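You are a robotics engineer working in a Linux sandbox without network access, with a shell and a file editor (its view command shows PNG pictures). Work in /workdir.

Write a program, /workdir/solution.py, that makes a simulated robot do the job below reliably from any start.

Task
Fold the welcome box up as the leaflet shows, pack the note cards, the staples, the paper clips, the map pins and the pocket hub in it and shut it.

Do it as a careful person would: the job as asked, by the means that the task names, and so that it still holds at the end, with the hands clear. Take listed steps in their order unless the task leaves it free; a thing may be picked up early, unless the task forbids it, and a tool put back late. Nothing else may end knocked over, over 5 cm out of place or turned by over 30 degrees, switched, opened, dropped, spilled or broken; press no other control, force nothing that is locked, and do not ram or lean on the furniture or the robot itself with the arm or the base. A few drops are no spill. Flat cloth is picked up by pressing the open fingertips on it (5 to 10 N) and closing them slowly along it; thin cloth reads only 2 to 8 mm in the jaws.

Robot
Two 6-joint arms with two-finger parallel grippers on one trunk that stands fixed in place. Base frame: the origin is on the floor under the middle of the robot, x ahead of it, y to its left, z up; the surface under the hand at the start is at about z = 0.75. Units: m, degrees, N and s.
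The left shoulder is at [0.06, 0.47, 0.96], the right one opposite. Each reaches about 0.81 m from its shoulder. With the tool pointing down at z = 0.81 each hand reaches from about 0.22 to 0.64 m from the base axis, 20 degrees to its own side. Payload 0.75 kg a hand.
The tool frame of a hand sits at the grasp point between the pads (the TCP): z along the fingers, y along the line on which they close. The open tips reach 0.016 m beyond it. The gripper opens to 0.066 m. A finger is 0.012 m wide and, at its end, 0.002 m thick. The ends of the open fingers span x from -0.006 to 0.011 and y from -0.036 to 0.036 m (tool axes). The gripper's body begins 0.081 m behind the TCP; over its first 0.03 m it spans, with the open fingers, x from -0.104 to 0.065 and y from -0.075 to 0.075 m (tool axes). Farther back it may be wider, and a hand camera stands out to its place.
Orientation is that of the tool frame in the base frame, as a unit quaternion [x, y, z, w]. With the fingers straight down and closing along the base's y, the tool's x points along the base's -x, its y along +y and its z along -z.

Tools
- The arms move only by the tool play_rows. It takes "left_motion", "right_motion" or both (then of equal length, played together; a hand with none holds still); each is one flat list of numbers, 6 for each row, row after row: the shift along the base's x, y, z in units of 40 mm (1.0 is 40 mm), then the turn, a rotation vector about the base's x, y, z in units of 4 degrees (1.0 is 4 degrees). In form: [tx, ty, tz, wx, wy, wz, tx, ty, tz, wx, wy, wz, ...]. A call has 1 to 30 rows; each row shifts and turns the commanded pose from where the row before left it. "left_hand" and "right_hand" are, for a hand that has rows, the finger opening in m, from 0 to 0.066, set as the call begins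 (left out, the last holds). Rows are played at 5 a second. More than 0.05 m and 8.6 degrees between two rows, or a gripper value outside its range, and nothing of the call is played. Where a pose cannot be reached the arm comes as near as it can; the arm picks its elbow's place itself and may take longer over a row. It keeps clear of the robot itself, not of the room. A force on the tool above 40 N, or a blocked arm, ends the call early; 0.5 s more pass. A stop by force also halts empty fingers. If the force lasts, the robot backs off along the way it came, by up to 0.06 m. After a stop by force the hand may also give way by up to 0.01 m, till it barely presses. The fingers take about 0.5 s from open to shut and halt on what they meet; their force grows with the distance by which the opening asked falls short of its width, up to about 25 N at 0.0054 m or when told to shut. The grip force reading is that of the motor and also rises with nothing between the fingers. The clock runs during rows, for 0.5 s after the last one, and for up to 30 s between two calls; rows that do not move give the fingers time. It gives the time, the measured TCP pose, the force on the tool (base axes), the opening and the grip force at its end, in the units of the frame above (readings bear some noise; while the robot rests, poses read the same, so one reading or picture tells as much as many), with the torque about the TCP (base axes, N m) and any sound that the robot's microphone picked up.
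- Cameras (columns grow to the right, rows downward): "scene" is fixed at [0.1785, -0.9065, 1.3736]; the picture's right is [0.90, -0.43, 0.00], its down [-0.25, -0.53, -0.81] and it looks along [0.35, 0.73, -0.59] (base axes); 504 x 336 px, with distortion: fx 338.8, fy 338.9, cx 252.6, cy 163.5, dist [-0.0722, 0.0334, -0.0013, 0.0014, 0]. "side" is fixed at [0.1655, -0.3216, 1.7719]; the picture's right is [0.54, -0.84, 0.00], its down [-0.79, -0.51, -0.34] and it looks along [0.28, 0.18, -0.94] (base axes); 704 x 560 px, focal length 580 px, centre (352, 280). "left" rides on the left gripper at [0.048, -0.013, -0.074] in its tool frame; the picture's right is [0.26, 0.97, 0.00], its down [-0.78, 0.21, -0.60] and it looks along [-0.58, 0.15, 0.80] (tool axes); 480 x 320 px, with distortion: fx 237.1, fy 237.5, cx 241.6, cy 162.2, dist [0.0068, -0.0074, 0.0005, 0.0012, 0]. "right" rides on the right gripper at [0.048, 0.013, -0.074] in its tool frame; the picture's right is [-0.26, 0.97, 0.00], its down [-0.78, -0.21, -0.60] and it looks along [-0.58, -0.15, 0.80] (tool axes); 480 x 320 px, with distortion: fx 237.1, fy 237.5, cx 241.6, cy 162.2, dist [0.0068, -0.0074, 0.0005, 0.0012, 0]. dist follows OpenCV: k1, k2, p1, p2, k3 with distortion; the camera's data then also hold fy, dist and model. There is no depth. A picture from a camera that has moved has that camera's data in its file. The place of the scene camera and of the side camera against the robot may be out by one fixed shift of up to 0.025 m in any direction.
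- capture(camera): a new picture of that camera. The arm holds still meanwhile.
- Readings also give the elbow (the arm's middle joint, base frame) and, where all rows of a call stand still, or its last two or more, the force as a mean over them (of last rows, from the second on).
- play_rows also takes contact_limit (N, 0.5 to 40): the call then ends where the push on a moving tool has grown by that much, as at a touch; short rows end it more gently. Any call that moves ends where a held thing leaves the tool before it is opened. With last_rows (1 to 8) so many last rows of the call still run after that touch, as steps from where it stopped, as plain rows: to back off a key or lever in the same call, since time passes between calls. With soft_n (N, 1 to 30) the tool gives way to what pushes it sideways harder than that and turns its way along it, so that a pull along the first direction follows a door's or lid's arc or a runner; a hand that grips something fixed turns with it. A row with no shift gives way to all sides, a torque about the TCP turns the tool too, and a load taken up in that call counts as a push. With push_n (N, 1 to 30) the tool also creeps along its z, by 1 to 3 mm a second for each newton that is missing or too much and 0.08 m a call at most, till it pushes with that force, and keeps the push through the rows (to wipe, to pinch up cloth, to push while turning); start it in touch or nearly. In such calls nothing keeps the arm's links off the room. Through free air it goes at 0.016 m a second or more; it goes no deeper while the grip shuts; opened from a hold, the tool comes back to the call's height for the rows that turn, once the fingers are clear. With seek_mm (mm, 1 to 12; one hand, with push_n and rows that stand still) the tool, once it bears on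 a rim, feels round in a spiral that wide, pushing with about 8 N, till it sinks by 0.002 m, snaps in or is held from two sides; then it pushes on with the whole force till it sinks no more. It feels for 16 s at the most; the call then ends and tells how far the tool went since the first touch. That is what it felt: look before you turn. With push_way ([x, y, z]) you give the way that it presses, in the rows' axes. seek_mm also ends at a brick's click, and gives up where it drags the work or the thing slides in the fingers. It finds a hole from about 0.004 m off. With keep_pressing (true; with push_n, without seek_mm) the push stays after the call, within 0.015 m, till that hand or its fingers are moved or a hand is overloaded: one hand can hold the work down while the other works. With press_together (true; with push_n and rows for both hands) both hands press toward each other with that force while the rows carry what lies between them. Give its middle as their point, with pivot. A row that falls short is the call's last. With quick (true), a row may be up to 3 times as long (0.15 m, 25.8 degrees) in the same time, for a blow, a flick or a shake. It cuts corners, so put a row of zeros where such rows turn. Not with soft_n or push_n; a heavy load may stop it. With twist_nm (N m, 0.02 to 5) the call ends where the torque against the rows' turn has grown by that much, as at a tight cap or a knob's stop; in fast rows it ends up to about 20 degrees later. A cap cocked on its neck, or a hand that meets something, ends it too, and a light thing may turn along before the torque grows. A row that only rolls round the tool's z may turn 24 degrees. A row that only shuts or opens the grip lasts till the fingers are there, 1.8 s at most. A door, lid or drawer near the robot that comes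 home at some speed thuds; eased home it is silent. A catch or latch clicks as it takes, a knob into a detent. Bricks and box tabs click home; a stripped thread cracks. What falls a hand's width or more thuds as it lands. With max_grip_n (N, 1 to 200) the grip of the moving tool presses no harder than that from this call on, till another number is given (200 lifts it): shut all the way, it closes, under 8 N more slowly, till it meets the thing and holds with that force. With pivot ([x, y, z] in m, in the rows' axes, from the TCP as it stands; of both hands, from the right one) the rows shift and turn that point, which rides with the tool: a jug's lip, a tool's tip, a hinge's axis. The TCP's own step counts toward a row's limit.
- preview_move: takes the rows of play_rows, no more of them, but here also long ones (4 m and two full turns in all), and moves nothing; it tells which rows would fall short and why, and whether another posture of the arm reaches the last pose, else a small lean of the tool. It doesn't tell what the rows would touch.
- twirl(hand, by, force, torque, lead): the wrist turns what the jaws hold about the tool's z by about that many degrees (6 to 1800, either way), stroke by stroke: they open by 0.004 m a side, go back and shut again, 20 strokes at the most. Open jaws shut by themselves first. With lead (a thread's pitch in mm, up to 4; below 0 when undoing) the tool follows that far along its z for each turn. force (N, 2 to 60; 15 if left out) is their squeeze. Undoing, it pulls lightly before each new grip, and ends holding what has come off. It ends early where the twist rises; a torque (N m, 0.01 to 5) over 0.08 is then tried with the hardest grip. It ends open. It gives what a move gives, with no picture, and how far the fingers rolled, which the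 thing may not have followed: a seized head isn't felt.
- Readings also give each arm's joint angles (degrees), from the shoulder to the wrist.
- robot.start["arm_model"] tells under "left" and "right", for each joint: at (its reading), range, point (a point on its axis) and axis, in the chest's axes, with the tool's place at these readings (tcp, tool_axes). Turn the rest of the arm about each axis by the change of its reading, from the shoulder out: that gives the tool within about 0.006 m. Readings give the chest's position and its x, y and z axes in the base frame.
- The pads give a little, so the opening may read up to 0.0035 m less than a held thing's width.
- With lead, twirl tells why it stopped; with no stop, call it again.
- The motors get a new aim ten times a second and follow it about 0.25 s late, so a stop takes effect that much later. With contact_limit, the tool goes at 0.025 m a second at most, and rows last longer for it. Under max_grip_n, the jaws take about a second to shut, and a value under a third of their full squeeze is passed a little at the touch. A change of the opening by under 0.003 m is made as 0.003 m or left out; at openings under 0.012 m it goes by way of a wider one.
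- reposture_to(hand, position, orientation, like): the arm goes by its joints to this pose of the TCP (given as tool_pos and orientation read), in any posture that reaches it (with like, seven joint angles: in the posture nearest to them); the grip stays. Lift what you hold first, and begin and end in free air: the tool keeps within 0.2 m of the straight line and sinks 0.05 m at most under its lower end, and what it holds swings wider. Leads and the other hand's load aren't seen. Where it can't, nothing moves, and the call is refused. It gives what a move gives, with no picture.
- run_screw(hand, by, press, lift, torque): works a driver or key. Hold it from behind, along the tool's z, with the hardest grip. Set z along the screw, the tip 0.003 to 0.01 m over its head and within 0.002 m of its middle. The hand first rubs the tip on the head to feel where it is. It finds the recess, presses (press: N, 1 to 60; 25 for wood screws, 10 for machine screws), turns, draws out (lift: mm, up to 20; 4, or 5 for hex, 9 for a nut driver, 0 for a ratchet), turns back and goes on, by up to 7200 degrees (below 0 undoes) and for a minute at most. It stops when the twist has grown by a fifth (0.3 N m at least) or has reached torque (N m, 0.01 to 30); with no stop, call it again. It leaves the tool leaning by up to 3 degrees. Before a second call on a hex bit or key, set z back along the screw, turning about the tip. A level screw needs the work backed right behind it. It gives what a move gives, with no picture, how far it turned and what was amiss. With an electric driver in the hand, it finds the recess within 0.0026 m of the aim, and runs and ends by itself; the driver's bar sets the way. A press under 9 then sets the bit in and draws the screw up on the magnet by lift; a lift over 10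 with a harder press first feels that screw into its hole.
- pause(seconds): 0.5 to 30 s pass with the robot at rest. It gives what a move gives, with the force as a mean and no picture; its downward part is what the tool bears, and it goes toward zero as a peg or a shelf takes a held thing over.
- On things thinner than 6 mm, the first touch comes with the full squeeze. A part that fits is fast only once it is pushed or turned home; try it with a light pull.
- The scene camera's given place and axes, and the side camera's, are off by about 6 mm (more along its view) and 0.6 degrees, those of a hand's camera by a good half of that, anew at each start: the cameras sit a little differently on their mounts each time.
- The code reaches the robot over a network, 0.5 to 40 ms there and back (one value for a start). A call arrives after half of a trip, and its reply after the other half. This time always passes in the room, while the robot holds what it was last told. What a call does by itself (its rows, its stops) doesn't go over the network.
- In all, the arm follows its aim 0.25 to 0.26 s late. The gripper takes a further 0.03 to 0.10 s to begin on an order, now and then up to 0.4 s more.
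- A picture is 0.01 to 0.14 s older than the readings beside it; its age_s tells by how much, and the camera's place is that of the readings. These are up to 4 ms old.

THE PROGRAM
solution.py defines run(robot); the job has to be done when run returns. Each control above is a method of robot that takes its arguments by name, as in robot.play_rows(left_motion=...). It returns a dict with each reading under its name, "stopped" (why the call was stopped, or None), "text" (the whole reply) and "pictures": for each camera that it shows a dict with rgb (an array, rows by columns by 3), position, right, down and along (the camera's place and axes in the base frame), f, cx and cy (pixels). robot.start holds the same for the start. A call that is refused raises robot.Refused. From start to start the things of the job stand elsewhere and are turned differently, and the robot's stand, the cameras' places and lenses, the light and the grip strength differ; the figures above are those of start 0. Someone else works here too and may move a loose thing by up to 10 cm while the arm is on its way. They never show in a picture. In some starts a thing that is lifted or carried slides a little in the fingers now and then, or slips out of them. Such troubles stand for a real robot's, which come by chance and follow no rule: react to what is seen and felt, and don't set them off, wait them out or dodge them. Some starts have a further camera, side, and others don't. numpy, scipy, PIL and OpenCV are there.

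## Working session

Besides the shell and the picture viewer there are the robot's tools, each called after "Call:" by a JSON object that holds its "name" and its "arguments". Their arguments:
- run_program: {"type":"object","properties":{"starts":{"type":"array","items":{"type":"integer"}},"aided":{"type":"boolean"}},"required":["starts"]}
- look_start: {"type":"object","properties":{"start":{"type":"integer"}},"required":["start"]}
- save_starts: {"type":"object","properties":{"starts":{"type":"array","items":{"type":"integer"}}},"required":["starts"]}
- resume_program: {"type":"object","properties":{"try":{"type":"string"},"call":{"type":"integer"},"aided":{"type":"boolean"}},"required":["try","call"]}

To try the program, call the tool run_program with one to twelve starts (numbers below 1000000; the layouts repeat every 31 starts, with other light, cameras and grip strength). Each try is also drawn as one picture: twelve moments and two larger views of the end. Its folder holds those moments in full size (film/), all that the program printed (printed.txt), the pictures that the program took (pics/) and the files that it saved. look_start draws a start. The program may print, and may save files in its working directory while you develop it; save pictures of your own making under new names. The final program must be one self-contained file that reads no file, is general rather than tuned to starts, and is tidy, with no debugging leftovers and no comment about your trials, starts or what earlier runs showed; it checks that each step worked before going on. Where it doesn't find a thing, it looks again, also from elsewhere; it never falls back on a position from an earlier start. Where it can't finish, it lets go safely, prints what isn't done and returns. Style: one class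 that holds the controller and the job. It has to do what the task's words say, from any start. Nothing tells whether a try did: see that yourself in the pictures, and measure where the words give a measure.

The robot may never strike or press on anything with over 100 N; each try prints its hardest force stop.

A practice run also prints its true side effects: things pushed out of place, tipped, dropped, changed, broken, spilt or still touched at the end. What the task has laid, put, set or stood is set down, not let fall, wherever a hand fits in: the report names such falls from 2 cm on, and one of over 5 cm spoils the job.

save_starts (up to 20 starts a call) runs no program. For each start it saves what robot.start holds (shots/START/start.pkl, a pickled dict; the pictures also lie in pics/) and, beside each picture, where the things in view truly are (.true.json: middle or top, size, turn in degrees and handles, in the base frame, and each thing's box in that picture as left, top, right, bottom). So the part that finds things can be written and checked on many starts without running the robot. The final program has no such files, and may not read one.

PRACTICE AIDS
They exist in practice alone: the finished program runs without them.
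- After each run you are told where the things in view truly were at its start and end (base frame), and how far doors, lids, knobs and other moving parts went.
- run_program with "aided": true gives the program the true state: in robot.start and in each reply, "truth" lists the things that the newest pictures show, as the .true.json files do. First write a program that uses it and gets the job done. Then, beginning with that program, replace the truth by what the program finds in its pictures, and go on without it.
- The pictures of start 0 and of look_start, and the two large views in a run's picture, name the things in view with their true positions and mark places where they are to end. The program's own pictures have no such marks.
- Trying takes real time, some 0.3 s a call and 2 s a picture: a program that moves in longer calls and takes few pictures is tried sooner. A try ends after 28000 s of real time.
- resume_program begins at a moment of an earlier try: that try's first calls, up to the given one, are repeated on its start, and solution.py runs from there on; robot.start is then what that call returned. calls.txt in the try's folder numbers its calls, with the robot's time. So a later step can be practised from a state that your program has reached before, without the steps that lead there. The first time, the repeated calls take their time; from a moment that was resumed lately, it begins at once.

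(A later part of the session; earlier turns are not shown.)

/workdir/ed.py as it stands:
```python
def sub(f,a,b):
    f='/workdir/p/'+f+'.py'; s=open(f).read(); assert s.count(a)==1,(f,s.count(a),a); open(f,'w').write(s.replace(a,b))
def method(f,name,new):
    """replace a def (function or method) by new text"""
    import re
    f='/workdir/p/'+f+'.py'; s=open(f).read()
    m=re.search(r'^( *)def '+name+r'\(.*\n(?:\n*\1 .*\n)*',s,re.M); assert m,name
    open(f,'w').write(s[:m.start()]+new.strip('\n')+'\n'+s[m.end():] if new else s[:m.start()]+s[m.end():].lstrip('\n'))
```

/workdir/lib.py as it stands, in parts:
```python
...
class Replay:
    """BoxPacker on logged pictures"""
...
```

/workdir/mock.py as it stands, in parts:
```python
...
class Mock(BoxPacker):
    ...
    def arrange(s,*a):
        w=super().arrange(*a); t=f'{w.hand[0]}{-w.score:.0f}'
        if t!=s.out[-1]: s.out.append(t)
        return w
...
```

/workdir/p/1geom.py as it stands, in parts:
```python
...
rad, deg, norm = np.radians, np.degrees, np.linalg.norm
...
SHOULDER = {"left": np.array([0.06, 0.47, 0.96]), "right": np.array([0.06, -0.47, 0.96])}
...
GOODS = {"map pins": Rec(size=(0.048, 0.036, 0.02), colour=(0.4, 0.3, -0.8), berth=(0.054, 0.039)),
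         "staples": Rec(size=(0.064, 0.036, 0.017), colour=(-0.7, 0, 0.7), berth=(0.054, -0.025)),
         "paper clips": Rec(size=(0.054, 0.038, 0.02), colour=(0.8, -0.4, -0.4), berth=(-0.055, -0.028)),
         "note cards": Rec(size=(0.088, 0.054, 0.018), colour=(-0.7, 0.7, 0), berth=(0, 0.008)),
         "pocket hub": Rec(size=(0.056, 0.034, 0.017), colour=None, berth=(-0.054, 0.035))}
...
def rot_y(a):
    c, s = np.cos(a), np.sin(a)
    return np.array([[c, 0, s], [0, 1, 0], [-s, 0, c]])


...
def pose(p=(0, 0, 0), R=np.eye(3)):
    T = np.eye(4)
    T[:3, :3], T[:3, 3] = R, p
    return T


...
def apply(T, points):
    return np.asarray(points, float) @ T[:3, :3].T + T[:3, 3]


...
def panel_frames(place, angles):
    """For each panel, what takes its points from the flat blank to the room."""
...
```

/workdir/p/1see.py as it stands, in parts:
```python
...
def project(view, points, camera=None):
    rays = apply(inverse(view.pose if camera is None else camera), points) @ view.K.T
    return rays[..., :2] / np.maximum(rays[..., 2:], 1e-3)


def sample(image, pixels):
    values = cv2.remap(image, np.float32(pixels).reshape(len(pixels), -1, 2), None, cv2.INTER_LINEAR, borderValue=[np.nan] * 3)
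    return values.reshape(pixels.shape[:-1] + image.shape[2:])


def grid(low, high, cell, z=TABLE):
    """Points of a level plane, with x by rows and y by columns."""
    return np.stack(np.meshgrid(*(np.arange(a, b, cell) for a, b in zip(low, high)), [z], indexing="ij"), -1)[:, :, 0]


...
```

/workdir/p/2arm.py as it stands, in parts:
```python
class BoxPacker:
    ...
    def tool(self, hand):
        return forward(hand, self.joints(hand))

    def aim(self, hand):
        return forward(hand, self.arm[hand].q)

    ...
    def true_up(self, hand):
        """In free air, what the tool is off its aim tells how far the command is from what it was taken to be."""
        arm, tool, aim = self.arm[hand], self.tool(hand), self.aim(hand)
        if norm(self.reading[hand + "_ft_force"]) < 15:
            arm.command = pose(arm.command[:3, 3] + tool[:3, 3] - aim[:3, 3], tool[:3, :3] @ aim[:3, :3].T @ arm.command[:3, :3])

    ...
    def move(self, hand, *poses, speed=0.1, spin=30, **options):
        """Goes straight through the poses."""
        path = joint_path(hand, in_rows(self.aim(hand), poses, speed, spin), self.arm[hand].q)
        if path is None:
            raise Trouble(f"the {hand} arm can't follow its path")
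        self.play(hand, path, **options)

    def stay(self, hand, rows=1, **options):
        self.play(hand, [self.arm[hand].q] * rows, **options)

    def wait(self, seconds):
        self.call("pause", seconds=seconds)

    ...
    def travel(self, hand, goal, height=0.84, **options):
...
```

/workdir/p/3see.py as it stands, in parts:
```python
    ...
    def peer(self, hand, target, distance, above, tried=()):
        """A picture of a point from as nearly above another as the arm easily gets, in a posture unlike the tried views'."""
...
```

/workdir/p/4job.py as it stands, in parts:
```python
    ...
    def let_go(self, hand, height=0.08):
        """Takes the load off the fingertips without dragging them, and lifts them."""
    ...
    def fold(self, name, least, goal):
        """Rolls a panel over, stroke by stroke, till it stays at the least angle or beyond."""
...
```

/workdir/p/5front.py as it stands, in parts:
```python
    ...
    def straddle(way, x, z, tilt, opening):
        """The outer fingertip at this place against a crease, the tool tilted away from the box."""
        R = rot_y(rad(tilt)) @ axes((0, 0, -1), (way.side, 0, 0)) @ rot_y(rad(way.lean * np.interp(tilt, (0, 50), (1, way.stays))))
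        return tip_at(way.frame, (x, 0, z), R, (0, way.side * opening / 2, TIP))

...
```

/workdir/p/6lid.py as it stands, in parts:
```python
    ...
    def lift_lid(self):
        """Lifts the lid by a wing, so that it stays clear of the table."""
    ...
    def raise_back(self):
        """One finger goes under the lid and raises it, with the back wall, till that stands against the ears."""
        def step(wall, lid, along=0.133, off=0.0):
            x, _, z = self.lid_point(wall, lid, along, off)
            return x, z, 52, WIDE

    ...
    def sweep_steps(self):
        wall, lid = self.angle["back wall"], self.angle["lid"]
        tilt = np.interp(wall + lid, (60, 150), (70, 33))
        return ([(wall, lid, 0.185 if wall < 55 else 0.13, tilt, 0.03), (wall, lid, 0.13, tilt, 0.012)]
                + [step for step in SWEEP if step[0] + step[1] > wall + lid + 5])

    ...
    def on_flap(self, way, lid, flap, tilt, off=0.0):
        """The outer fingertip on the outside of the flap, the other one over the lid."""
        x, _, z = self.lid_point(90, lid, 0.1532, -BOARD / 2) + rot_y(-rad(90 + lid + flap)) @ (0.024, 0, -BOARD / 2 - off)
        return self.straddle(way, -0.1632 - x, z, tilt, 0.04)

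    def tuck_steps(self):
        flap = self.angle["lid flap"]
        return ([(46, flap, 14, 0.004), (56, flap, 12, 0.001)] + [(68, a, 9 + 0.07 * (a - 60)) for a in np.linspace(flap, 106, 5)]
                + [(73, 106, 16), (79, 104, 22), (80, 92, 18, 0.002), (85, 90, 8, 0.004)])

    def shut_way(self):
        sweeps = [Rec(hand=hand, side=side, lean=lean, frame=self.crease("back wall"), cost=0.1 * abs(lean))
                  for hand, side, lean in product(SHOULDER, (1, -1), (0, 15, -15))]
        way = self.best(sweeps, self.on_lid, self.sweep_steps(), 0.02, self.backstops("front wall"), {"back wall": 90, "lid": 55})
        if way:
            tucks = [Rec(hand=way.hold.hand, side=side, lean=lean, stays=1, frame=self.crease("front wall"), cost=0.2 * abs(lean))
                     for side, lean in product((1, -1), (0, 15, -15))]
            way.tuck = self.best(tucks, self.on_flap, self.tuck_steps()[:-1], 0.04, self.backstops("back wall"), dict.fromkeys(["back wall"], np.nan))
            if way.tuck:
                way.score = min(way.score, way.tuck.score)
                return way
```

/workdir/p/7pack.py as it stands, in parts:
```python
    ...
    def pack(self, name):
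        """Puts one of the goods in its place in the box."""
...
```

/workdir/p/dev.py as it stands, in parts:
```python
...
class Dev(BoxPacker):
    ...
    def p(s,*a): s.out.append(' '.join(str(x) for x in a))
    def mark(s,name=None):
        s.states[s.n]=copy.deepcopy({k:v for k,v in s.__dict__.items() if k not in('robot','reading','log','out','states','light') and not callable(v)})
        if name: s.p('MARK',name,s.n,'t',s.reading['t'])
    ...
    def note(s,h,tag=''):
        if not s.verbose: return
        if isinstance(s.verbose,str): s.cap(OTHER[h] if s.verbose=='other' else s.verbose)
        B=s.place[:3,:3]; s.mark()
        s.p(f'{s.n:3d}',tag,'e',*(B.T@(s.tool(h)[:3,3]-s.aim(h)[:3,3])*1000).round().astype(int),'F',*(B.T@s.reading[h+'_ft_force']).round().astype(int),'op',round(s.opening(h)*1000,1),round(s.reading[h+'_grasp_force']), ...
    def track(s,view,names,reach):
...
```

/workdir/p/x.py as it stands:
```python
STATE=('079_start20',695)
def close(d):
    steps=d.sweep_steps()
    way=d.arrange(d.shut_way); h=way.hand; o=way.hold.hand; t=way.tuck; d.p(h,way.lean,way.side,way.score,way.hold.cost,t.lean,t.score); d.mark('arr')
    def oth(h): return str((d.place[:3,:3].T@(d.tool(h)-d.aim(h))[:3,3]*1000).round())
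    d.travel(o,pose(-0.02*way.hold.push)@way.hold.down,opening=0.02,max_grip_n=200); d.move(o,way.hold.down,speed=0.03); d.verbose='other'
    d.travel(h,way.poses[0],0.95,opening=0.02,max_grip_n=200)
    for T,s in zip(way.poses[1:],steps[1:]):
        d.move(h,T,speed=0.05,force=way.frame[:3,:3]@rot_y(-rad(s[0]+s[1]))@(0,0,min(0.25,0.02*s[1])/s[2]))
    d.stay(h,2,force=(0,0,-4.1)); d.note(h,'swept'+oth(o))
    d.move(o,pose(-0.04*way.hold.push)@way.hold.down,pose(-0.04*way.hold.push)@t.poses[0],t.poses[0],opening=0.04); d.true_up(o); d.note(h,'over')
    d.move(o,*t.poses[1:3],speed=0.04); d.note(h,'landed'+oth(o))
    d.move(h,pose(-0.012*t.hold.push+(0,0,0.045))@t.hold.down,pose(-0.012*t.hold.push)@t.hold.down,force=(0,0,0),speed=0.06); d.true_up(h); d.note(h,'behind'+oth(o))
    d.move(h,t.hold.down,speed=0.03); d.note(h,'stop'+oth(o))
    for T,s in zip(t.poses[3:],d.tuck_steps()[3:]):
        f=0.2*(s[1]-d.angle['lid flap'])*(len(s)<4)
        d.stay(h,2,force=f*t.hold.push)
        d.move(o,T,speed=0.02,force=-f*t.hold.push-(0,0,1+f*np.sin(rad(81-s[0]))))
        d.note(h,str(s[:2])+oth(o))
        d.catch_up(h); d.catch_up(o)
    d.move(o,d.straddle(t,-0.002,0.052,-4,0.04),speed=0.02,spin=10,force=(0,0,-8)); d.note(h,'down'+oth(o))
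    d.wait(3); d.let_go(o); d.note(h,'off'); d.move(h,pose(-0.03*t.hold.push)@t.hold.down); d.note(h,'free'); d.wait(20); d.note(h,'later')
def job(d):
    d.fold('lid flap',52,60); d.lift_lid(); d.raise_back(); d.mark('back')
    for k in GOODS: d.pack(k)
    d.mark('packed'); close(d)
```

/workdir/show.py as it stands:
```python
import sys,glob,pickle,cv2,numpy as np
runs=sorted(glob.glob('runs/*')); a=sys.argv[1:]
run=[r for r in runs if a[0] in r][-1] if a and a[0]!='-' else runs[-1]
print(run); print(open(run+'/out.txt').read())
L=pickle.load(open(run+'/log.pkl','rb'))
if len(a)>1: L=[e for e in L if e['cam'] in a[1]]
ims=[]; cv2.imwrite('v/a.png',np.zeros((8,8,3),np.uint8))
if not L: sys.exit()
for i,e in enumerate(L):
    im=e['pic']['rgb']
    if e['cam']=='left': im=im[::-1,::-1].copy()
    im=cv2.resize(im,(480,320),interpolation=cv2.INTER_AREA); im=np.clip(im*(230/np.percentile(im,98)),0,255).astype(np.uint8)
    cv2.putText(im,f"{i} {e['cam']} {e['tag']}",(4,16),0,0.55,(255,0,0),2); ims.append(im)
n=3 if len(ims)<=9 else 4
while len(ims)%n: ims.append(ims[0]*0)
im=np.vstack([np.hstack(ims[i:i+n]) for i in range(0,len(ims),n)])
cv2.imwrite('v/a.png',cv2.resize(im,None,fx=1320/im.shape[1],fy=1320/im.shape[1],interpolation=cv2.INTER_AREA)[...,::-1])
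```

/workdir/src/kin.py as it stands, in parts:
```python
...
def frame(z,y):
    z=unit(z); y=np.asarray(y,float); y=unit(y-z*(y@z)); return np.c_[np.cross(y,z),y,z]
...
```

```bash
cd /workdir && ./o
```

```text
== 086_start20
711 r lf-3 @.455 -.121 185 lf=62 h102 s-2
shift to [ 0.417 -0.065] 162
720 r fw-3 @.427 -.064 162 
740 r lf-3 @.427 -.062 162 bw=12 l=-1
shift to [ 0.435 -0.066] 154
749 r fw-3 @.439 -.06 154 
765 r fw-3 @.449 -.067 152 
MARK back 765 t 1666.0
767 spot mp 0.26 False 
767 spot mp 0.26 False 
769 spot mp 0.00 False 
769 spot mp 0.00 False 
771 spot mp 0.88 2.4 1.9 -0.0 
771 spot mp 0.88 2.4 1.9 -0.0 
shift to [ 0.396 -0.071] 161
781 r @.404 -.065 160 bw=36
carry left -7 [-29. 0.]
785 spot mp 0.84 1.5 0.2 -0.0 
796 l fw-3 @.401 -.064 161 
796 spot mp 0.73 0.2 0.5 -0.9 in [54. 36. 13.] 91 t0
798 spot s 0.75 -0.4 4.6 1.0 
carry left -2 [10. 0.]
800 spot s 0.79 -0.2 0.1 -0.0 
811 l @.401 -.064 161 
811 spot s 0.63 3.2 0.4 0.4 in [ 53. -24. 11.] 90 t0
813 spot pc 0.76 -0.0 5.4 1.0 
shift to [ 0.362 -0.067] 177
823 r @.37 -.068 176 
carry left -8 [18. 9.]
826 spot pc 0.73 0.0 -1.9 -0.0 
837 l fw-3 @.37 -.067 176 
837 spot pc 0.72 -0.3 2.4 -0.5 in [-54. -27. 13.] 90 t0
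839 spot nc 0.58 -0.5 6.0 1.0 
carry left -4 [-29. 0.]
843 spot nc 0.77 0.4 2.5 -0.0 
854 look l UNSURE 31 0.59 err 0.3 2.4 0.3 fw-3 @.371 -.069 176 
856 l fw-3 @.371 -.069 176 
856 spot nc 0.52 2.5 0.9 0.8 in [ 1. 6. 12.] 91 t0
858 spot ph 0.84 6.7 5.3 -0.0 
carry left -18 [38. 7.]
862 spot ph 0.86 3.2 -2.0 1.0 
873 l fw-3 @.371 -.069 176 
873 spot ph 0.84 -0.8 4.1 0.4 in [-58. 31. 11.] 92 t0
MARK packed 873 t 1886.8
right 0 1 -13.078853759801085 0.0 0 -3.154985954822795
MARK arr 873 t 1886.8
889 swept[-1. 1. 1.] e -1 3 -5 F 1 0 2 op 19.8 0 @.371 -.071 176 bw=90 l=63
891 over e -10 4 12 F 6 16 22 op 20.5 2 @.381 -.052 176 l=28 lf=108
893 landed[-7. 7. 29.] e -10 8 3 F 4 9 10 op 20.5 2 @.376 -.047 180 bw=72 l=58 lf=129 lbe=90
895 behind[22. 23. 8.] e -3 1 0 F 2 2 4 op 19.8 0 @.365 -.054 182 rbe=89 bw=55 l=33 lbe=88
897 stop[22. 23. 8.] e 0 1 -1 F 3 4 2 op 19.8 0 @.37 -.042 178 
900 (68, np.float64(71.869368052703))[30. 30. 8.] e 1 -2 0 F 3 3 2 op 19.8 0 @.37 -.04 177 
903 (68, np.float64(83.24624536846866))[29. 25. 3.] e 3 -5 1 F 2 3 2 op 19.8 0 @.369 -.038 177 bw=58 rlw=96
906 (68, np.float64(94.62312268423433))[25. 22. 5.] e 4 -7 1 F 2 3 2 op 19.8 0 @.369 -.037 176 
909 (68, np.float64(106.0))[22. 21. 3.] e 5 -7 1 F 1 3 2 op 19.8 0 @.369 -.036 176 
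912 (73, 106)[15. 7. -0.] e 5 -7 1 F 1 2 0 op 19.8 0 @.369 -.036 176 
915 (79, 104)[6. 2. 2.] e 3 -4 0 F 1 0 -1 op 19.8 0 @.369 -.036 176 bw=54
918 (80, 92)[-14. -25. -6.] e -12 15 -5 F -2 -2 -3 op 19.8 0 @.369 -.036 176 bw=48
920 down[-12. -18. -7.] e -12 15 -5 F -2 -2 -2 op 19.8 0 @.369 -.036 176 
923 off e -12 15 -5 F -2 -1 -2 op 19.8 0 @.369 -.036 176 
925 free e 0 -2 2 F -2 -1 -3 op 19.8 0 @.369 -.036 176 
927 later e 1 -1 1 F -2 -2 -2 op 19.8 0 @.369 -.036 176 
real 456 cpu 26 sim 1976.6 calls 927
```

```bash
cd /workdir && python3 - <<'E'
from ed import *
sub('x',"STATE=('079_start20',695)","STATE=('086_start20',873)")
sub('x',"pose(-0.04*way.hold.push)@way.hold.down,pose(-0.04*way.hold.push)@t.poses[0]","pose(-0.07*way.hold.push+(0,0,0.02))@way.hold.down,pose(-0.11*way.hold.push)@t.poses[0]")
sub('x',"""    d.fold('lid flap',52,60); d.lift_lid(); d.raise_back(); d.mark('back')
    for k in GOODS: d.pack(k)
    d.mark('packed'); close(d)""","    close(d)")
sub('x',"str(s[:2])+oth","str(np.round(s[:2]))+oth")
E
./mk
```

```text
(no output)
```

Call:
{"name": "resume_program", "arguments": {"try": "086_start20", "call": 873, "aided": true}}

```text
start 20: the program ran to its end; ended at 1977 s after 54 calls; force stops 0; side effects: none; picture: runs/087_start20/film.png
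truly, at the start (base frame, m): welcome box middle [0.481, -0.191, 0.751], turned 179.0 degrees; note cards middle [0.42, 0.151, 0.763], turned 70.0 degrees; welcome box inside top [0.481, -0.193, 0.753], turned 179.0 degrees; staples middle [0.489, 0.092, 0.762], turned 155.0 degrees; paper clips middle [0.512, 0.153, 0.764], turned 160.0 degrees; map pins middle [0.577, 0.051, 0.764], turned 153.0 degrees; pocket hub middle [0.601, 0.114, 0.762], turned 159.0 degrees; goods tray middle [0.51, 0.113, 0.754], turned 67.0 degrees; welcome box right front ear middle [0.359, -0.081, 0.751], turned to -0.0 degrees (shut 90.0, open 0.0); welcome box right side middle [0.356, -0.188, 0.751], turned to 0.0 degrees (shut 90.0, open 0.0); welcome box inner wall middle [0.485, -0.031, 0.751], turned to -0.0 degrees (shut 90.0, open 0.0); welcome box wall top middle [0.485, -0.058, 0.751], turned to -0.0 degrees (shut 90.0, open 0.0); welcome box right back ear middle [0.354, -0.293, 0.751], turned to 0.0 degrees (shut 90.0, open 0.0); welcome box front wall middle [0.484, -0.085, 0.751], turned to -0.0 degrees (shut 90.0, open 0.0); welcome box back wall middle [0.479, -0.297, 0.751], turned to -0.0 degrees (shut 90.0, open 0.0); welcome box right lid wing middle [0.361, -0.398, 0.751], turned to 0.0 degrees (shut 90.0, open 0.0)
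truly, at the end (base frame, m): welcome box middle [0.383, -0.051, 0.751], turned 176.0 degrees; note cards middle [0.38, -0.056, 0.762], turned 87.0 degrees; welcome box inside top [0.383, -0.053, 0.753], turned 176.0 degrees; staples middle [0.328, -0.022, 0.761], turned 85.0 degrees; paper clips middle [0.441, -0.027, 0.763], turned 88.0 degrees; map pins middle [0.326, -0.082, 0.763], turned 87.0 degrees; pocket hub middle [0.439, -0.086, 0.761], turned 88.0 degrees; welcome box back wall middle [0.378, -0.134, 0.776], turned to 87.4 degrees (shut 90.0, open 0.0); welcome box wall top middle [0.388, 0.027, 0.799], turned to 92.3 degrees (shut 90.0, open 0.0); welcome box right back ear middle [0.304, -0.124, 0.775], turned to 90.7 degrees (shut 90.0, open 0.0); welcome box lid flap middle [0.387, 0.019, 0.783], turned to 88.0 degrees (shut 90.0, open 0.0); welcome box lid middle [0.383, -0.058, 0.801], turned to 91.4 degrees (shut 90.0, open 0.0); welcome box inner wall middle [0.388, 0.024, 0.776], turned to 86.9 degrees (shut 90.0, open 0.0); welcome box front wall middle [0.388, 0.031, 0.776], turned to 89.4 degrees (shut 90.0, open 0.0); welcome box left back ear middle [0.453, -0.133, 0.775], turned to 90.4 degrees (shut 90.0, open 0.0); welcome box right lid wing middle [0.288, -0.049, 0.783], turned to 95.8 degrees (shut 90.0, open 0.0)
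truly, parts that move: welcome box right front ear turns from 90 (shut) to 0 (open) degrees: -0 at the start, -0 to -0 on the way, -0 at the end; welcome box right side turns from 90 (shut) to 0 (open) degrees: 0 at the start, 0 to 90.6 on the way, 90.4 at the end; welcome box inner wall turns from 90 (shut) to 0 (open) degrees: -0 at the start, -0 to 86.9 on the way, 86.9 at the end; welcome box wall top turns from 90 (shut) to 0 (open) degrees: -0 at the start, -0 to 92.4 on the way, 92.3 at the end; welcome box right back ear turns from 90 (shut) to 0 (open) degrees: 0 at the start, 0 to 90.9 on the way, 90.7 at the end; welcome box front wall turns from 90 (shut) to 0 (open) degrees: -0 at the start, -0 to 89.8 on the way, 89.4 at the end; welcome box back wall turns from 90 (shut) to 0 (open) degrees: -0 at the start, -0 to 90.6 on the way, 87.4 at the end; welcome box right lid wing turns from 90 (shut) to 0 (open) degrees: 0 at the start, 0 to 97.4 on the way, 95.8 at the end
```

```bash
cd /workdir && ./o
```

```text
== 087_start20
right 0 1 -13.078853759801085 0.0 0 -3.154985954822795
MARK arr 873 t 1886.8
889 swept[-0. 1. 1.] e 0 4 -4 F 2 1 3 op 19.8 0 @.371 -.071 177 bw=90 l=61
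891 over e 0 4 -4 F 1 1 3 op 19.8 0 @.371 -.071 177 
893 landed[-3. -1. -1.] e 0 4 -4 F 1 2 1 op 19.8 0 @.371 -.071 177 l=69
895 behind[-3. -1. -1.] e -1 0 0 F 1 1 2 op 19.8 0 @.371 -.071 177 
897 stop[-3. -1. -1.] e 0 2 -1 F 2 3 2 op 19.8 0 @.371 -.07 176 
900 [68. 72.][-3. -2. -3.] e 1 -2 0 F 2 4 2 op 19.8 0 @.372 -.067 176 l=70 lf=69
903 [68. 83.][-2. 1. -2.] e 1 -2 0 F 1 4 2 op 19.8 0 @.371 -.066 177 lf=90
906 [68. 95.][1. 4. 1.] e 2 -3 1 F 2 7 1 op 19.8 0 @.369 -.065 177 lf=114
909 [ 68. 106.][2. 5. 5.] e 2 -3 0 F 1 8 0 op 19.8 0 @.369 -.064 177 bw=89 l=67 lf=123
912 [ 73 106][12. 14. 11.] e 4 -5 0 F 2 6 0 op 19.8 0 @.362 -.06 179 bw=85 l=71 lf=138
915 [ 79 104][12. 12. 10.] e 1 -5 1 F 0 3 1 op 19.8 0 @.362 -.06 178 l=78 lf=137 lbe=90
918 [80 92][-5. -4. 1.] e -7 7 -2 F -2 -1 -2 op 19.8 0 @.38 -.05 177 bw=90 l=81 lf=126
920 down[ -7. -11. -5.] e -7 7 -2 F -2 0 -2 op 19.8 0 @.383 -.051 176 l=92 lf=104 lbe=91
923 off e -7 7 -2 F -3 -2 -2 op 19.8 0 @.383 -.051 176 bw=87 lf=88
925 free e 0 -1 2 F -2 0 -2 op 19.8 0 @.383 -.051 176 
927 later e 0 0 2 F -3 -2 -3 op 19.8 0 @.383 -.051 176 
real 92 cpu 2 sim 1976.8 calls 927
```

```bash
cd /workdir; python3 show.py 087 >/dev/null
```

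```text
(no output)
```

View /workdir/v/a.png

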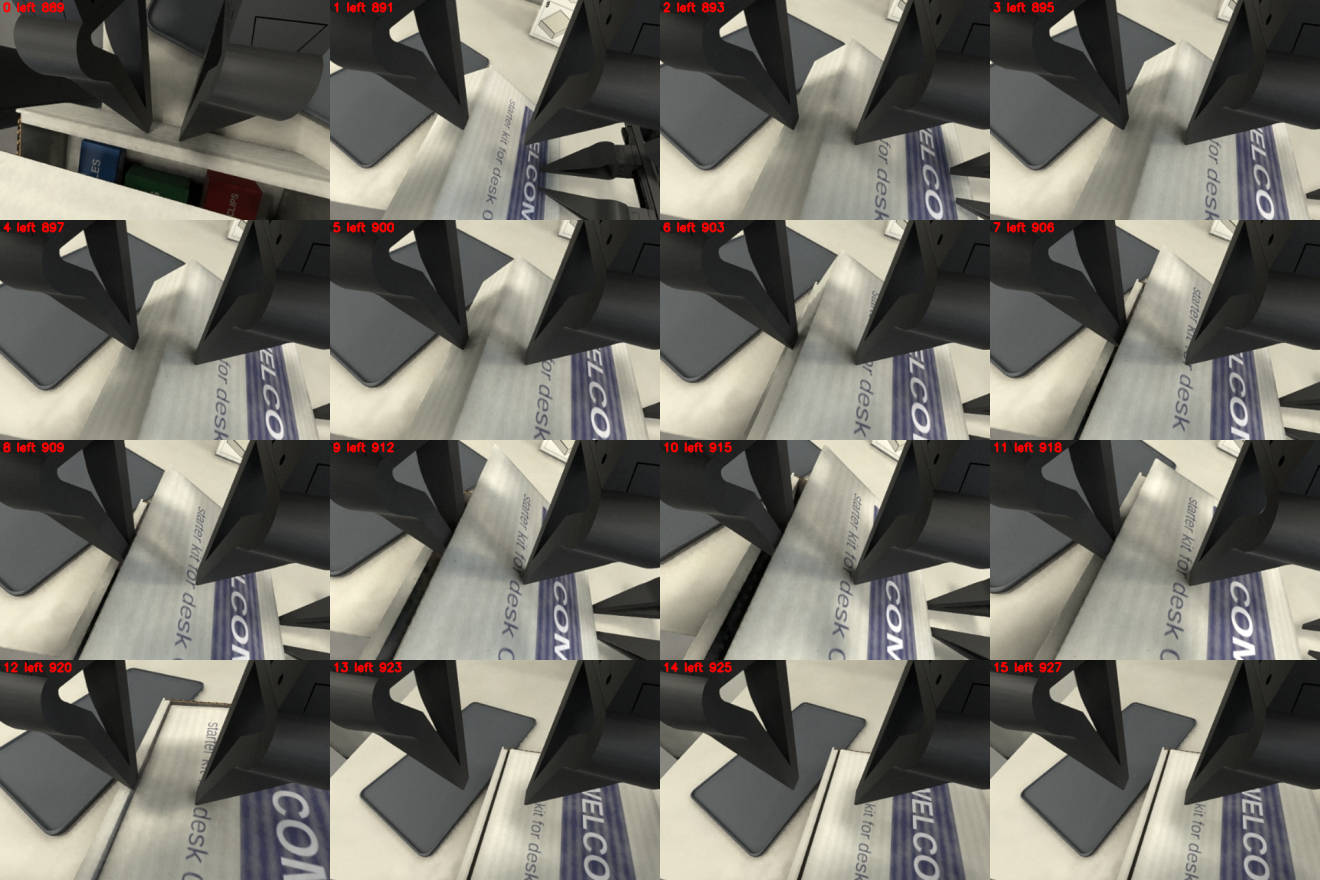

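```bash
cd /workdir && python3 - <<'E'
from ed import *
method('6lid','tuck_steps','''
    def tuck_steps(self):
        flap = self.angle["lid flap"]
        return ([(46, flap, 14, 0.004), (56, flap, 12, 0.001)] + [(68, a, 9 + 0.07 * (a - 60)) for a in np.linspace(flap, 108, 4)]
                + [(69, 108, 13), (70, 108, 14), (74, 108, 17), (79, 106, 22)])
''')
sub('6lid','self.tuck_steps()[:-1]','self.tuck_steps()')
sub('6lid','dict.fromkeys(["back wall"], np.nan)','{"back wall": np.nan}')
open('/workdir/p/6lid.py','a').write('''
    def sweep_lid(self, way):
        """One hand pushes the lid over while the other keeps the box from sliding away."""
        stop, steps = way.hold, self.sweep_steps()
        self.travel(stop.hand, pose(-0.02 * stop.push) @ stop.down, opening=0.02, max_grip_n=200)
        self.move(stop.hand, stop.down, speed=0.03, force=0.5 * stop.push)
        self.travel(way.hand, way.poses[0], 0.95, opening=0.02, max_grip_n=200)
        for T, (wall, lid, along, *_) in zip(way.poses[1:], steps[1:]):
            self.move(way.hand, T, speed=0.05, force=way.frame[:3, :3] @ rot_y(-rad(wall + lid)) @ (0, 0, min(0.25, 0.02 * (lid - steps[0][1])) / along))
        self.stay(way.hand, 2, force=(0, 0, -4.1))
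        self.note(way.hand, "swept")

    def tuck_flap(self, way):
        """One hand takes the lid over, bends its flap in against the other hand behind the box, and lowers it."""
        hand, stop = way.hand, way.hold
        self.move(hand, pose(0.07 * stop.push + (0, 0, 0.02)) @ self.aim(hand), pose(0.11 * stop.push) @ way.poses[0], way.poses[0],
                  opening=0.04, force=(0, 0, 0))
        self.true_up(hand)
        self.move(hand, *way.poses[1:3], speed=0.04)
        self.move(stop.hand, *[pose((0, 0, z) - 0.012 * stop.push) @ stop.down for z in (0.045, 0)], speed=0.06, force=(0, 0, 0))
        self.true_up(stop.hand)
        self.move(stop.hand, stop.down, speed=0.03)
        squeeze = 0
        for T, bend in zip(way.poses[3:], np.diff([step[1] for step in self.tuck_steps()[2:]])):
            short = (self.tool(hand) - self.aim(hand) - self.tool(stop.hand) + self.aim(stop.hand))[:3, 3] @ stop.push
            squeeze = np.clip(squeeze + 0.07 * bend + 120 * short, 0.1, 10)
            self.stay(stop.hand, 2, force=squeeze * stop.push)
            self.move(hand, T, speed=0.02, force=(0, 0, -1.5) - squeeze * stop.push)
            self.note(stop.hand, f"short {short * 1000:.1f} f {squeeze:.1f}")
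        self.stay(stop.hand, force=(0, 0, 0))
        self.move(hand, self.on_flap(way, 80, 92, 18, 0.002), self.on_flap(way, 85, 90, 8, 0.004), speed=0.02, force=(0, 0, -2))
        self.note(stop.hand, "in")
        self.move(hand, self.straddle(way, -0.002, 0.052, -4, 0.04), speed=0.02, spin=10, force=(0, 0, -10))
        self.wait(6)
        self.note(stop.hand, "down")
        self.let_go(hand)
        self.move(stop.hand, pose((0, 0, 0.01) - 0.03 * stop.push) @ stop.down)
        self.note(stop.hand, "off")

    def shut(self):
        way = self.arrange(self.shut_way)
        self.p("shut", way.hand, round(way.score))
        self.sweep_lid(way)
        self.angle.update({"back wall": 50.0, "lid": 40.0})
        self.tuck_flap(way.tuck)
        self.angle.update({"back wall": 88.0, "lid": 91.0, "lid flap": 88.0})
''')
open('/workdir/p/x.py','w').write('''STATE=('086_start20',873)
def job(d):
    d.verbose='other'; d.shut(); d.rescue=False
    for h in SHOULDER:
        V=[]
        for a in ((0,0,0),(0,-.2,0),(.2,0,0),(-.2,-.1,0),(0,.2,0)):
            V.append(d.peer(h,apply(d.place,(0,0,.03)),0.3,apply(d.place,a),V)); d.track(V[-1],('lid',),0.035)
''')
E
./mk
```

```text
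(no output)
```

Call:
{"name": "resume_program", "arguments": {"try": "086_start20", "call": 873, "aided": true}}

```text
start 20: the program ran to its end; ended at 2015 s after 72 calls; force stops 0; side effects: none; picture: runs/088_start20/film.png
truly, at the start (base frame, m): welcome box middle [0.481, -0.191, 0.751], turned 179.0 degrees; note cards middle [0.42, 0.151, 0.763], turned 70.0 degrees; welcome box inside top [0.481, -0.193, 0.753], turned 179.0 degrees; staples middle [0.489, 0.092, 0.762], turned 155.0 degrees; paper clips middle [0.512, 0.153, 0.764], turned 160.0 degrees; map pins middle [0.577, 0.051, 0.764], turned 153.0 degrees; pocket hub middle [0.601, 0.114, 0.762], turned 159.0 degrees; goods tray middle [0.51, 0.113, 0.754], turned 67.0 degrees; welcome box right front ear middle [0.359, -0.081, 0.751], turned to -0.0 degrees (shut 90.0, open 0.0); welcome box right side middle [0.356, -0.188, 0.751], turned to 0.0 degrees (shut 90.0, open 0.0); welcome box inner wall middle [0.485, -0.031, 0.751], turned to -0.0 degrees (shut 90.0, open 0.0); welcome box wall top middle [0.485, -0.058, 0.751], turned to -0.0 degrees (shut 90.0, open 0.0); welcome box right back ear middle [0.354, -0.293, 0.751], turned to 0.0 degrees (shut 90.0, open 0.0); welcome box front wall middle [0.484, -0.085, 0.751], turned to -0.0 degrees (shut 90.0, open 0.0); welcome box back wall middle [0.479, -0.297, 0.751], turned to -0.0 degrees (shut 90.0, open 0.0); welcome box right lid wing middle [0.361, -0.398, 0.751], turned to 0.0 degrees (shut 90.0, open 0.0)
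truly, at the end (base frame, m): welcome box middle [0.37, -0.063, 0.751], turned 177.0 degrees; note cards middle [0.368, -0.068, 0.762], turned 87.0 degrees; welcome box inside top [0.37, -0.065, 0.753], turned 177.0 degrees; staples middle [0.316, -0.035, 0.761], turned 86.0 degrees; paper clips middle [0.429, -0.04, 0.763], turned 88.0 degrees; map pins middle [0.314, -0.096, 0.763], turned 87.0 degrees; pocket hub middle [0.426, -0.098, 0.761], turned 88.0 degrees; welcome box right back ear middle [0.291, -0.136, 0.775], turned to 90.6 degrees (shut 90.0, open 0.0); welcome box back wall middle [0.365, -0.145, 0.776], turned to 87.6 degrees (shut 90.0, open 0.0); welcome box lid middle [0.37, -0.07, 0.797], turned to 94.3 degrees (shut 90.0, open 0.0); welcome box right lid wing middle [0.275, -0.062, 0.778], turned to 95.9 degrees (shut 90.0, open 0.0); welcome box right side middle [0.269, -0.057, 0.776], turned to 90.4 degrees (shut 90.0, open 0.0); welcome box left back ear middle [0.44, -0.145, 0.775], turned to 90.4 degrees (shut 90.0, open 0.0); welcome box wall top middle [0.375, 0.015, 0.799], turned to 92.3 degrees (shut 90.0, open 0.0); welcome box left lid wing middle [0.464, -0.073, 0.778], turned to 97.2 degrees (shut 90.0, open 0.0); welcome box left side middle [0.471, -0.069, 0.776], turned to 90.0 degrees (shut 90.0, open 0.0)
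truly, parts that move: welcome box right front ear turns from 90 (shut) to 0 (open) degrees: -0 at the start, -0 to -0 on the way, -0 at the end; welcome box right side turns from 90 (shut) to 0 (open) degrees: 0 at the start, 0 to 90.4 on the way, 90.4 at the end; welcome box inner wall turns from 90 (shut) to 0 (open) degrees: -0 at the start, -0 to 86.9 on the way, 86.8 at the end; welcome box wall top turns from 90 (shut) to 0 (open) degrees: -0 at the start, -0 to 92.4 on the way, 92.3 at the end; welcome box right back ear turns from 90 (shut) to 0 (open) degrees: 0 at the start, 0 to 90.7 on the way, 90.6 at the end; welcome box front wall turns from 90 (shut) to 0 (open) degrees: -0 at the start, -0 to 90.1 on the way, 89.4 at the end; welcome box back wall turns from 90 (shut) to 0 (open) degrees: -0 at the start, -0 to 90.6 on the way, 87.6 at the end; welcome box right lid wing turns from 90 (shut) to 0 (open) degrees: 0 at the start, 0 to 95.9 on the way, 95.9 at the end
```

```bash
cd /workdir && python3 show.py; cat t19.py lib.py
```

```text
runs/088_start20
shut right -13
889 swept e -1 3 -3 F 1 0 3 op 20.0 0 @ 0.371 -0.072 176  bw=90 l=62
896 short 3.0 f 1.5 e 0 0 -1 F 2 3 2 op 19.8 0 @ 0.372 -0.069 176  l=71 lf=70
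899 short 1.1 f 2.7 e 0 0 -1 F 1 5 1 op 19.8 0 @ 0.372 -0.069 176  lf=89
902 short 1.2 f 4.0 e 0 0 -1 F 3 9 2 op 19.8 0 @ 0.372 -0.069 176  lf=111
905 short 0.0 f 4.0 e 0 0 -1 F 3 8 2 op 19.8 0 @ 0.371 -0.068 176  l=73 lf=116
908 short -1.2 f 3.8 e 0 0 -1 F 3 7 1 op 19.8 0 @ 0.371 -0.068 176  l=74
911 short -1.2 f 3.7 e 0 0 -1 F 2 7 1 op 19.8 0 @ 0.371 -0.068 176  l=78 lf=114
914 short -1.0 f 3.4 e 1 0 -1 F 2 7 1 op 19.8 0 @ 0.371 -0.068 176  l=83 lf=106
917 in e -1 0 -1 F 0 3 0 op 19.8 0 @ 0.371 -0.068 176  bw=89 l=89 lf=91
920 down e -1 0 -1 F 1 1 1 op 19.8 0 @ 0.37 -0.065 177  l=93 lf=87
923 off e -2 -1 1 F -3 -2 -2 op 19.8 0 @ 0.37 -0.063 177  bw=88 lf=85
925 look l  23 0.63 err 0.8 -0.3 0.1 l-4 @ 0.37 -0.063 177 
927 look l UNSURE 29 0.82 err 0.7 -1.0 -0.1 l-65 lf+3 @ 0.37 -0.063 177 
929 look l UNSURE 23 0.59 err -2.8 -0.1 0.8 @ 0.37 -0.063 177 
931 look l  30 0.67 err -0.9 -0.3 -0.5 l-3 @ 0.37 -0.063 177 
933 look l UNSURE 19 0.72 err 0.3 1.2 -0.5 l-5 lf+3 @ 0.37 -0.063 177 
937 look r UNSURE 18 0.51 err 0.7 -10.5 0.2 l-3 lf+3 @ 0.37 -0.063 177 
939 look r UNSURE 22 0.53 err 0.4 -0.4 -0.7 iw+4 l+12 lf+3 @ 0.37 -0.063 177 
941 look r UNSURE 23 0.64 err -2.8 -1.4 0.2 l-3 lf+3 @ 0.37 -0.063 177 
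943 look r  36 0.77 err -1.5 -0.2 0.1 lf+3 @ 0.37 -0.063 177 
945 look r UNSURE 19 0.49 err 1.8 -0.4 0.2 @ 0.37 -0.063 177 
real 134 cpu 14 sim 2014.9 calls 945

from lib import *
# replay tracker on logged looks: python3 t19.py run[,run] 
ims=[]; N=[0,0,0]
for run in sorted(r[5:] for a in sys.argv[1].split(',') for r in glob.glob(f'runs/{a}*')):
    b=Replay(run)
    for e in b.L:
        if 'track' not in e or 'welcome box' not in e['fresh']: continue
        k=e['track']; v=b.view(e); v.pose=k['pose']; b.place=k['place']; b.angle=dict(k['angle'])
        if run<'074':
            b.angle.update({n:e['truth'][n]['now'] for n in PANELS if 'ear' in n and n in e['truth'] and k['names'] and n[:4]!=k['names'][0][:4]})
            if k['names'] and 'side' in k['names'][0] and b.angle[k['names'][0]]>75: k['names']+=tuple(k['names'][0][:-4]+x for x in('front ear',))
        f=b.track(v,k['names'],k['reach']); T={n:e['truth'][n]['now'] for n in PANELS if n in e['fresh']}
        bad={n:(round(T[n]),round(k['angle'][n]),round(f.angles[n])) for n in T if abs(f.angles[n]-T[n])>(3 if n in k['names'] else 6 if "ear" not in n or k["angle"][n] and run>"074" else 99)}
        N[0]+=1; N[1]+=bool(bad and f.sure); N[2]+=not f.sure
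        if bad or not f.sure:
            print(len(ims),run[4:],e['tag'],'' if f.sure else 'UNSURE',round(f.hits),f.share.round(2),perr(f.place,truebox(e['truth'],e['fresh'])),{''.join(w[0] for w in n.split())+'*'*(n in k['names']):x for n,x in bad.items()})
            if any(n in k['names'] for n in bad) or not f.sure: ims.append(draw(v,f))
print('looks, wrong, unsure',N)
if ims: montage(ims[:9])
import glob,pickle,json,time,sys
for f in sorted(glob.glob('/workdir/p/1*.py')): exec(open(f).read())
exec(''.join(open(f).read() for f in sorted(glob.glob('/workdir/p/[2-9]*.py'))))
np.set_printoptions(precision=4,suppress=True,linewidth=200)
FLAT={n:0.0 for n in PANELS}
def things(n):
    return {t['name'].replace('welcome box ',''):t for c in ('left','right','side','scene') for f in glob.glob(f'/workdir/shots/{n}/pics/000_{c}.true.json') for t in json.load(open(f))['things']}
def truebox(tr,fresh=None):
    a=[(0,0)];b=[tr['welcome box']['centre'][:2]]
    for k,p in PANELS.items():
        if p.parent=='floor' and k in tr and (fresh is None or k in fresh): a.append(p.crease[:2,3]);b.append(tr[k]['pivot'][:2])
    a=np.array(a)@[1,1j];b=np.array(b)@[1,1j]
    yaw=np.angle(((b-b.mean())*np.conj(a-a.mean())).sum()+0.004*np.exp(1j*rad(tr['welcome box']['yaw']))); c=b.mean()-a.mean()*np.exp(1j*yaw)
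    return pose([c.real,c.imag,0.75],rot_z(yaw))
def perr(A,B): return np.r_[(A[:2,3]-B[:2,3])*1000,deg(wrap(heading(A)-heading(B)))].round(1)
def draw(view,fit,z=1):
    im=cv2.resize(np.clip(view.rgb*230/np.percentile(view.rgb,98),0,255).astype(np.uint8),None,fx=z,fy=z,interpolation=cv2.INTER_CUBIC); s=fit.seen
    for p,k,w,m,o in zip(project(view,on_panels(fit.place,fit.angles,s.panel,s.point),fit.camera),s.kind,s.weight,fit.miss,s.open):
        if o: cv2.circle(im,tuple(int(v) for v in ((p+.5)*z-.5)*16),18,[(0,255,0),(0,200,255),(255,255,0),(0,140,0)][k] if w>0.1 and abs(m)<1 else (255,0,0),-1,cv2.LINE_AA,4)
    return im
def montage(ims,n=3,w=1440):
    ims=[cv2.resize(i,ims[0].shape[1::-1]) for i in ims]
    while len(ims)%n: ims.append(ims[0]*0)
    im=np.vstack([np.hstack(ims[i:i+n]) for i in range(0,len(ims),n)])
    cv2.imwrite('/workdir/v/a.png',cv2.resize(im,None,fx=w/im.shape[1],fy=w/im.shape[1],interpolation=cv2.INTER_AREA)[...,::-1])
class Replay:
    """BoxPacker on logged pictures"""
    def __new__(cls,run):
        L=pickle.load(open(f'/workdir/runs/{run}/log.pkl','rb')); r=Rec(start=L[0]['r']); b=BoxPacker(r); b.p=print; b.L=L
        def snap(e):
            r.capture=lambda camera: dict(e['r'],pictures={camera:e['pic']}); return b.snap(e['cam'])
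        b.view=snap; return b
cv2.imwrite('/workdir/v/a.png',np.zeros((8,8,3),np.uint8))
def draw_good(im,v,g,T,z=1,c=(255,255,255)):
    P=(project(v,apply(T,np.array([(1,1,2),(1,-1,2),(-1,-1,2),(-1,1,2)])*g.size/2))+.5)*z-.5
    for p in P: cv2.circle(im,tuple(int(x) for x in p*16),28,c,-1,cv2.LINE_AA,4)
    return P.mean(0)
```

View /workdir/v/a.png

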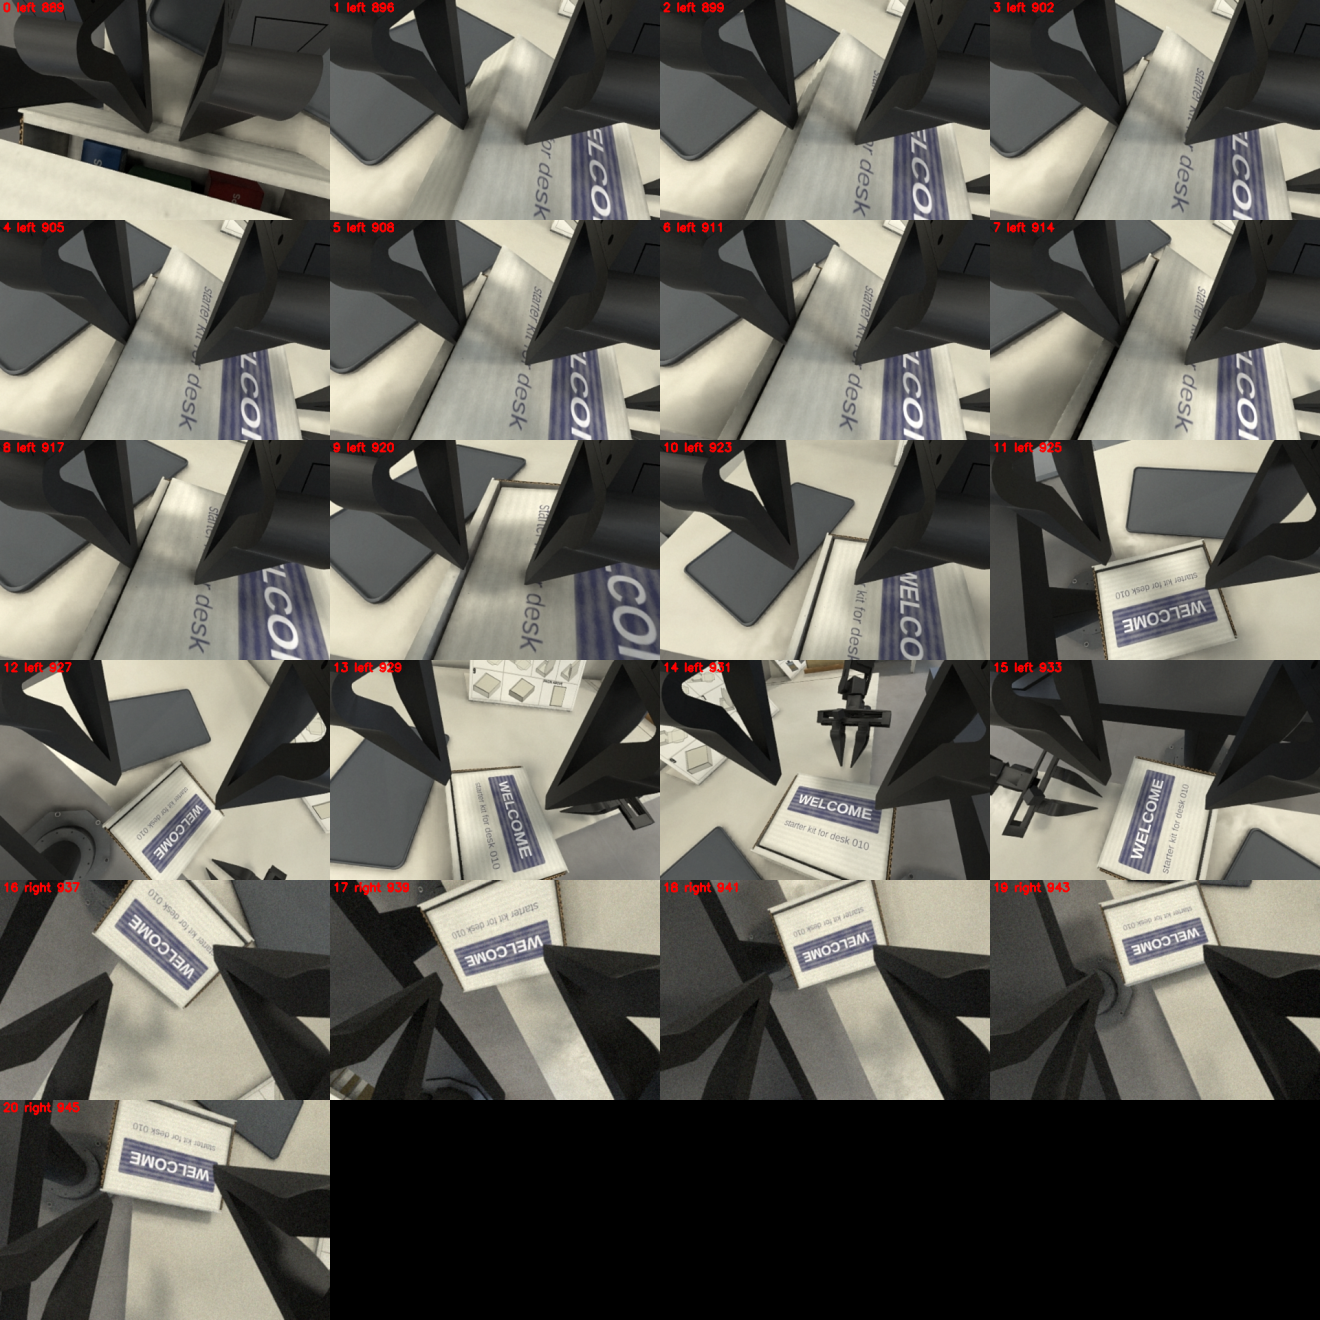

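```bash
cd /workdir && cat > t24.py <<'E'
from lib import *
b=Replay('088_start20'); V=[]
for e in b.L:
    if 'track' in e:
        k=e['track']; v=b.view(e); v.pose=k['pose']; b.place=k['place']; b.angle=dict(k['angle']); V.append(v)
def like(views,a):
    P=apply(panel_frames(b.place,b.angle|{'lid':a})['lid'],grid((-0.085,0.145),(0.085,0.27),0.002,0))
    I=np.array([sample(cv2.blur(v.rgb[...,0],(5,5))+v.hidden,project(v,P)).ravel() for v in views])
    return np.corrcoef(I[:,np.isfinite(I).all(0)])[0,1]
for i,j in [(0,1),(0,2),(0,3),(0,4),(1,3),(1,4),(2,3),(5,6),(5,7),(5,8),(5,9),(6,9),(0,5),(1,9),(2,7),(3,8),(4,6)]:
    a=max(range(60,110),key=lambda a:like((V[i],V[j]),a)); print(i,j,a,like((V[i],V[j]),a).round(2),norm(V[i].pose[:3,3]-V[j].pose[:3,3]).round(2))
E
python3 t24.py
```

```text
0 1 97 0.91 0.14
0 2 94 0.86 0.12
0 3 94 0.78 0.13
0 4 107 0.82 0.03
1 3 88 0.73 0.07
1 4 93 0.8 0.11
2 3 104 0.89 0.01
5 6 98 0.84 0.1
5 7 81 0.83 0.06
5 8 92 0.83 0.14
5 9 90 0.86 0.11
6 9 93 0.9 0.2
0 5 109 0.86 0.02
1 9 95 0.88 0.23
2 7 93 0.82 0.17
3 8 94 0.81 0.24
4 6 93 0.86 0.08
```

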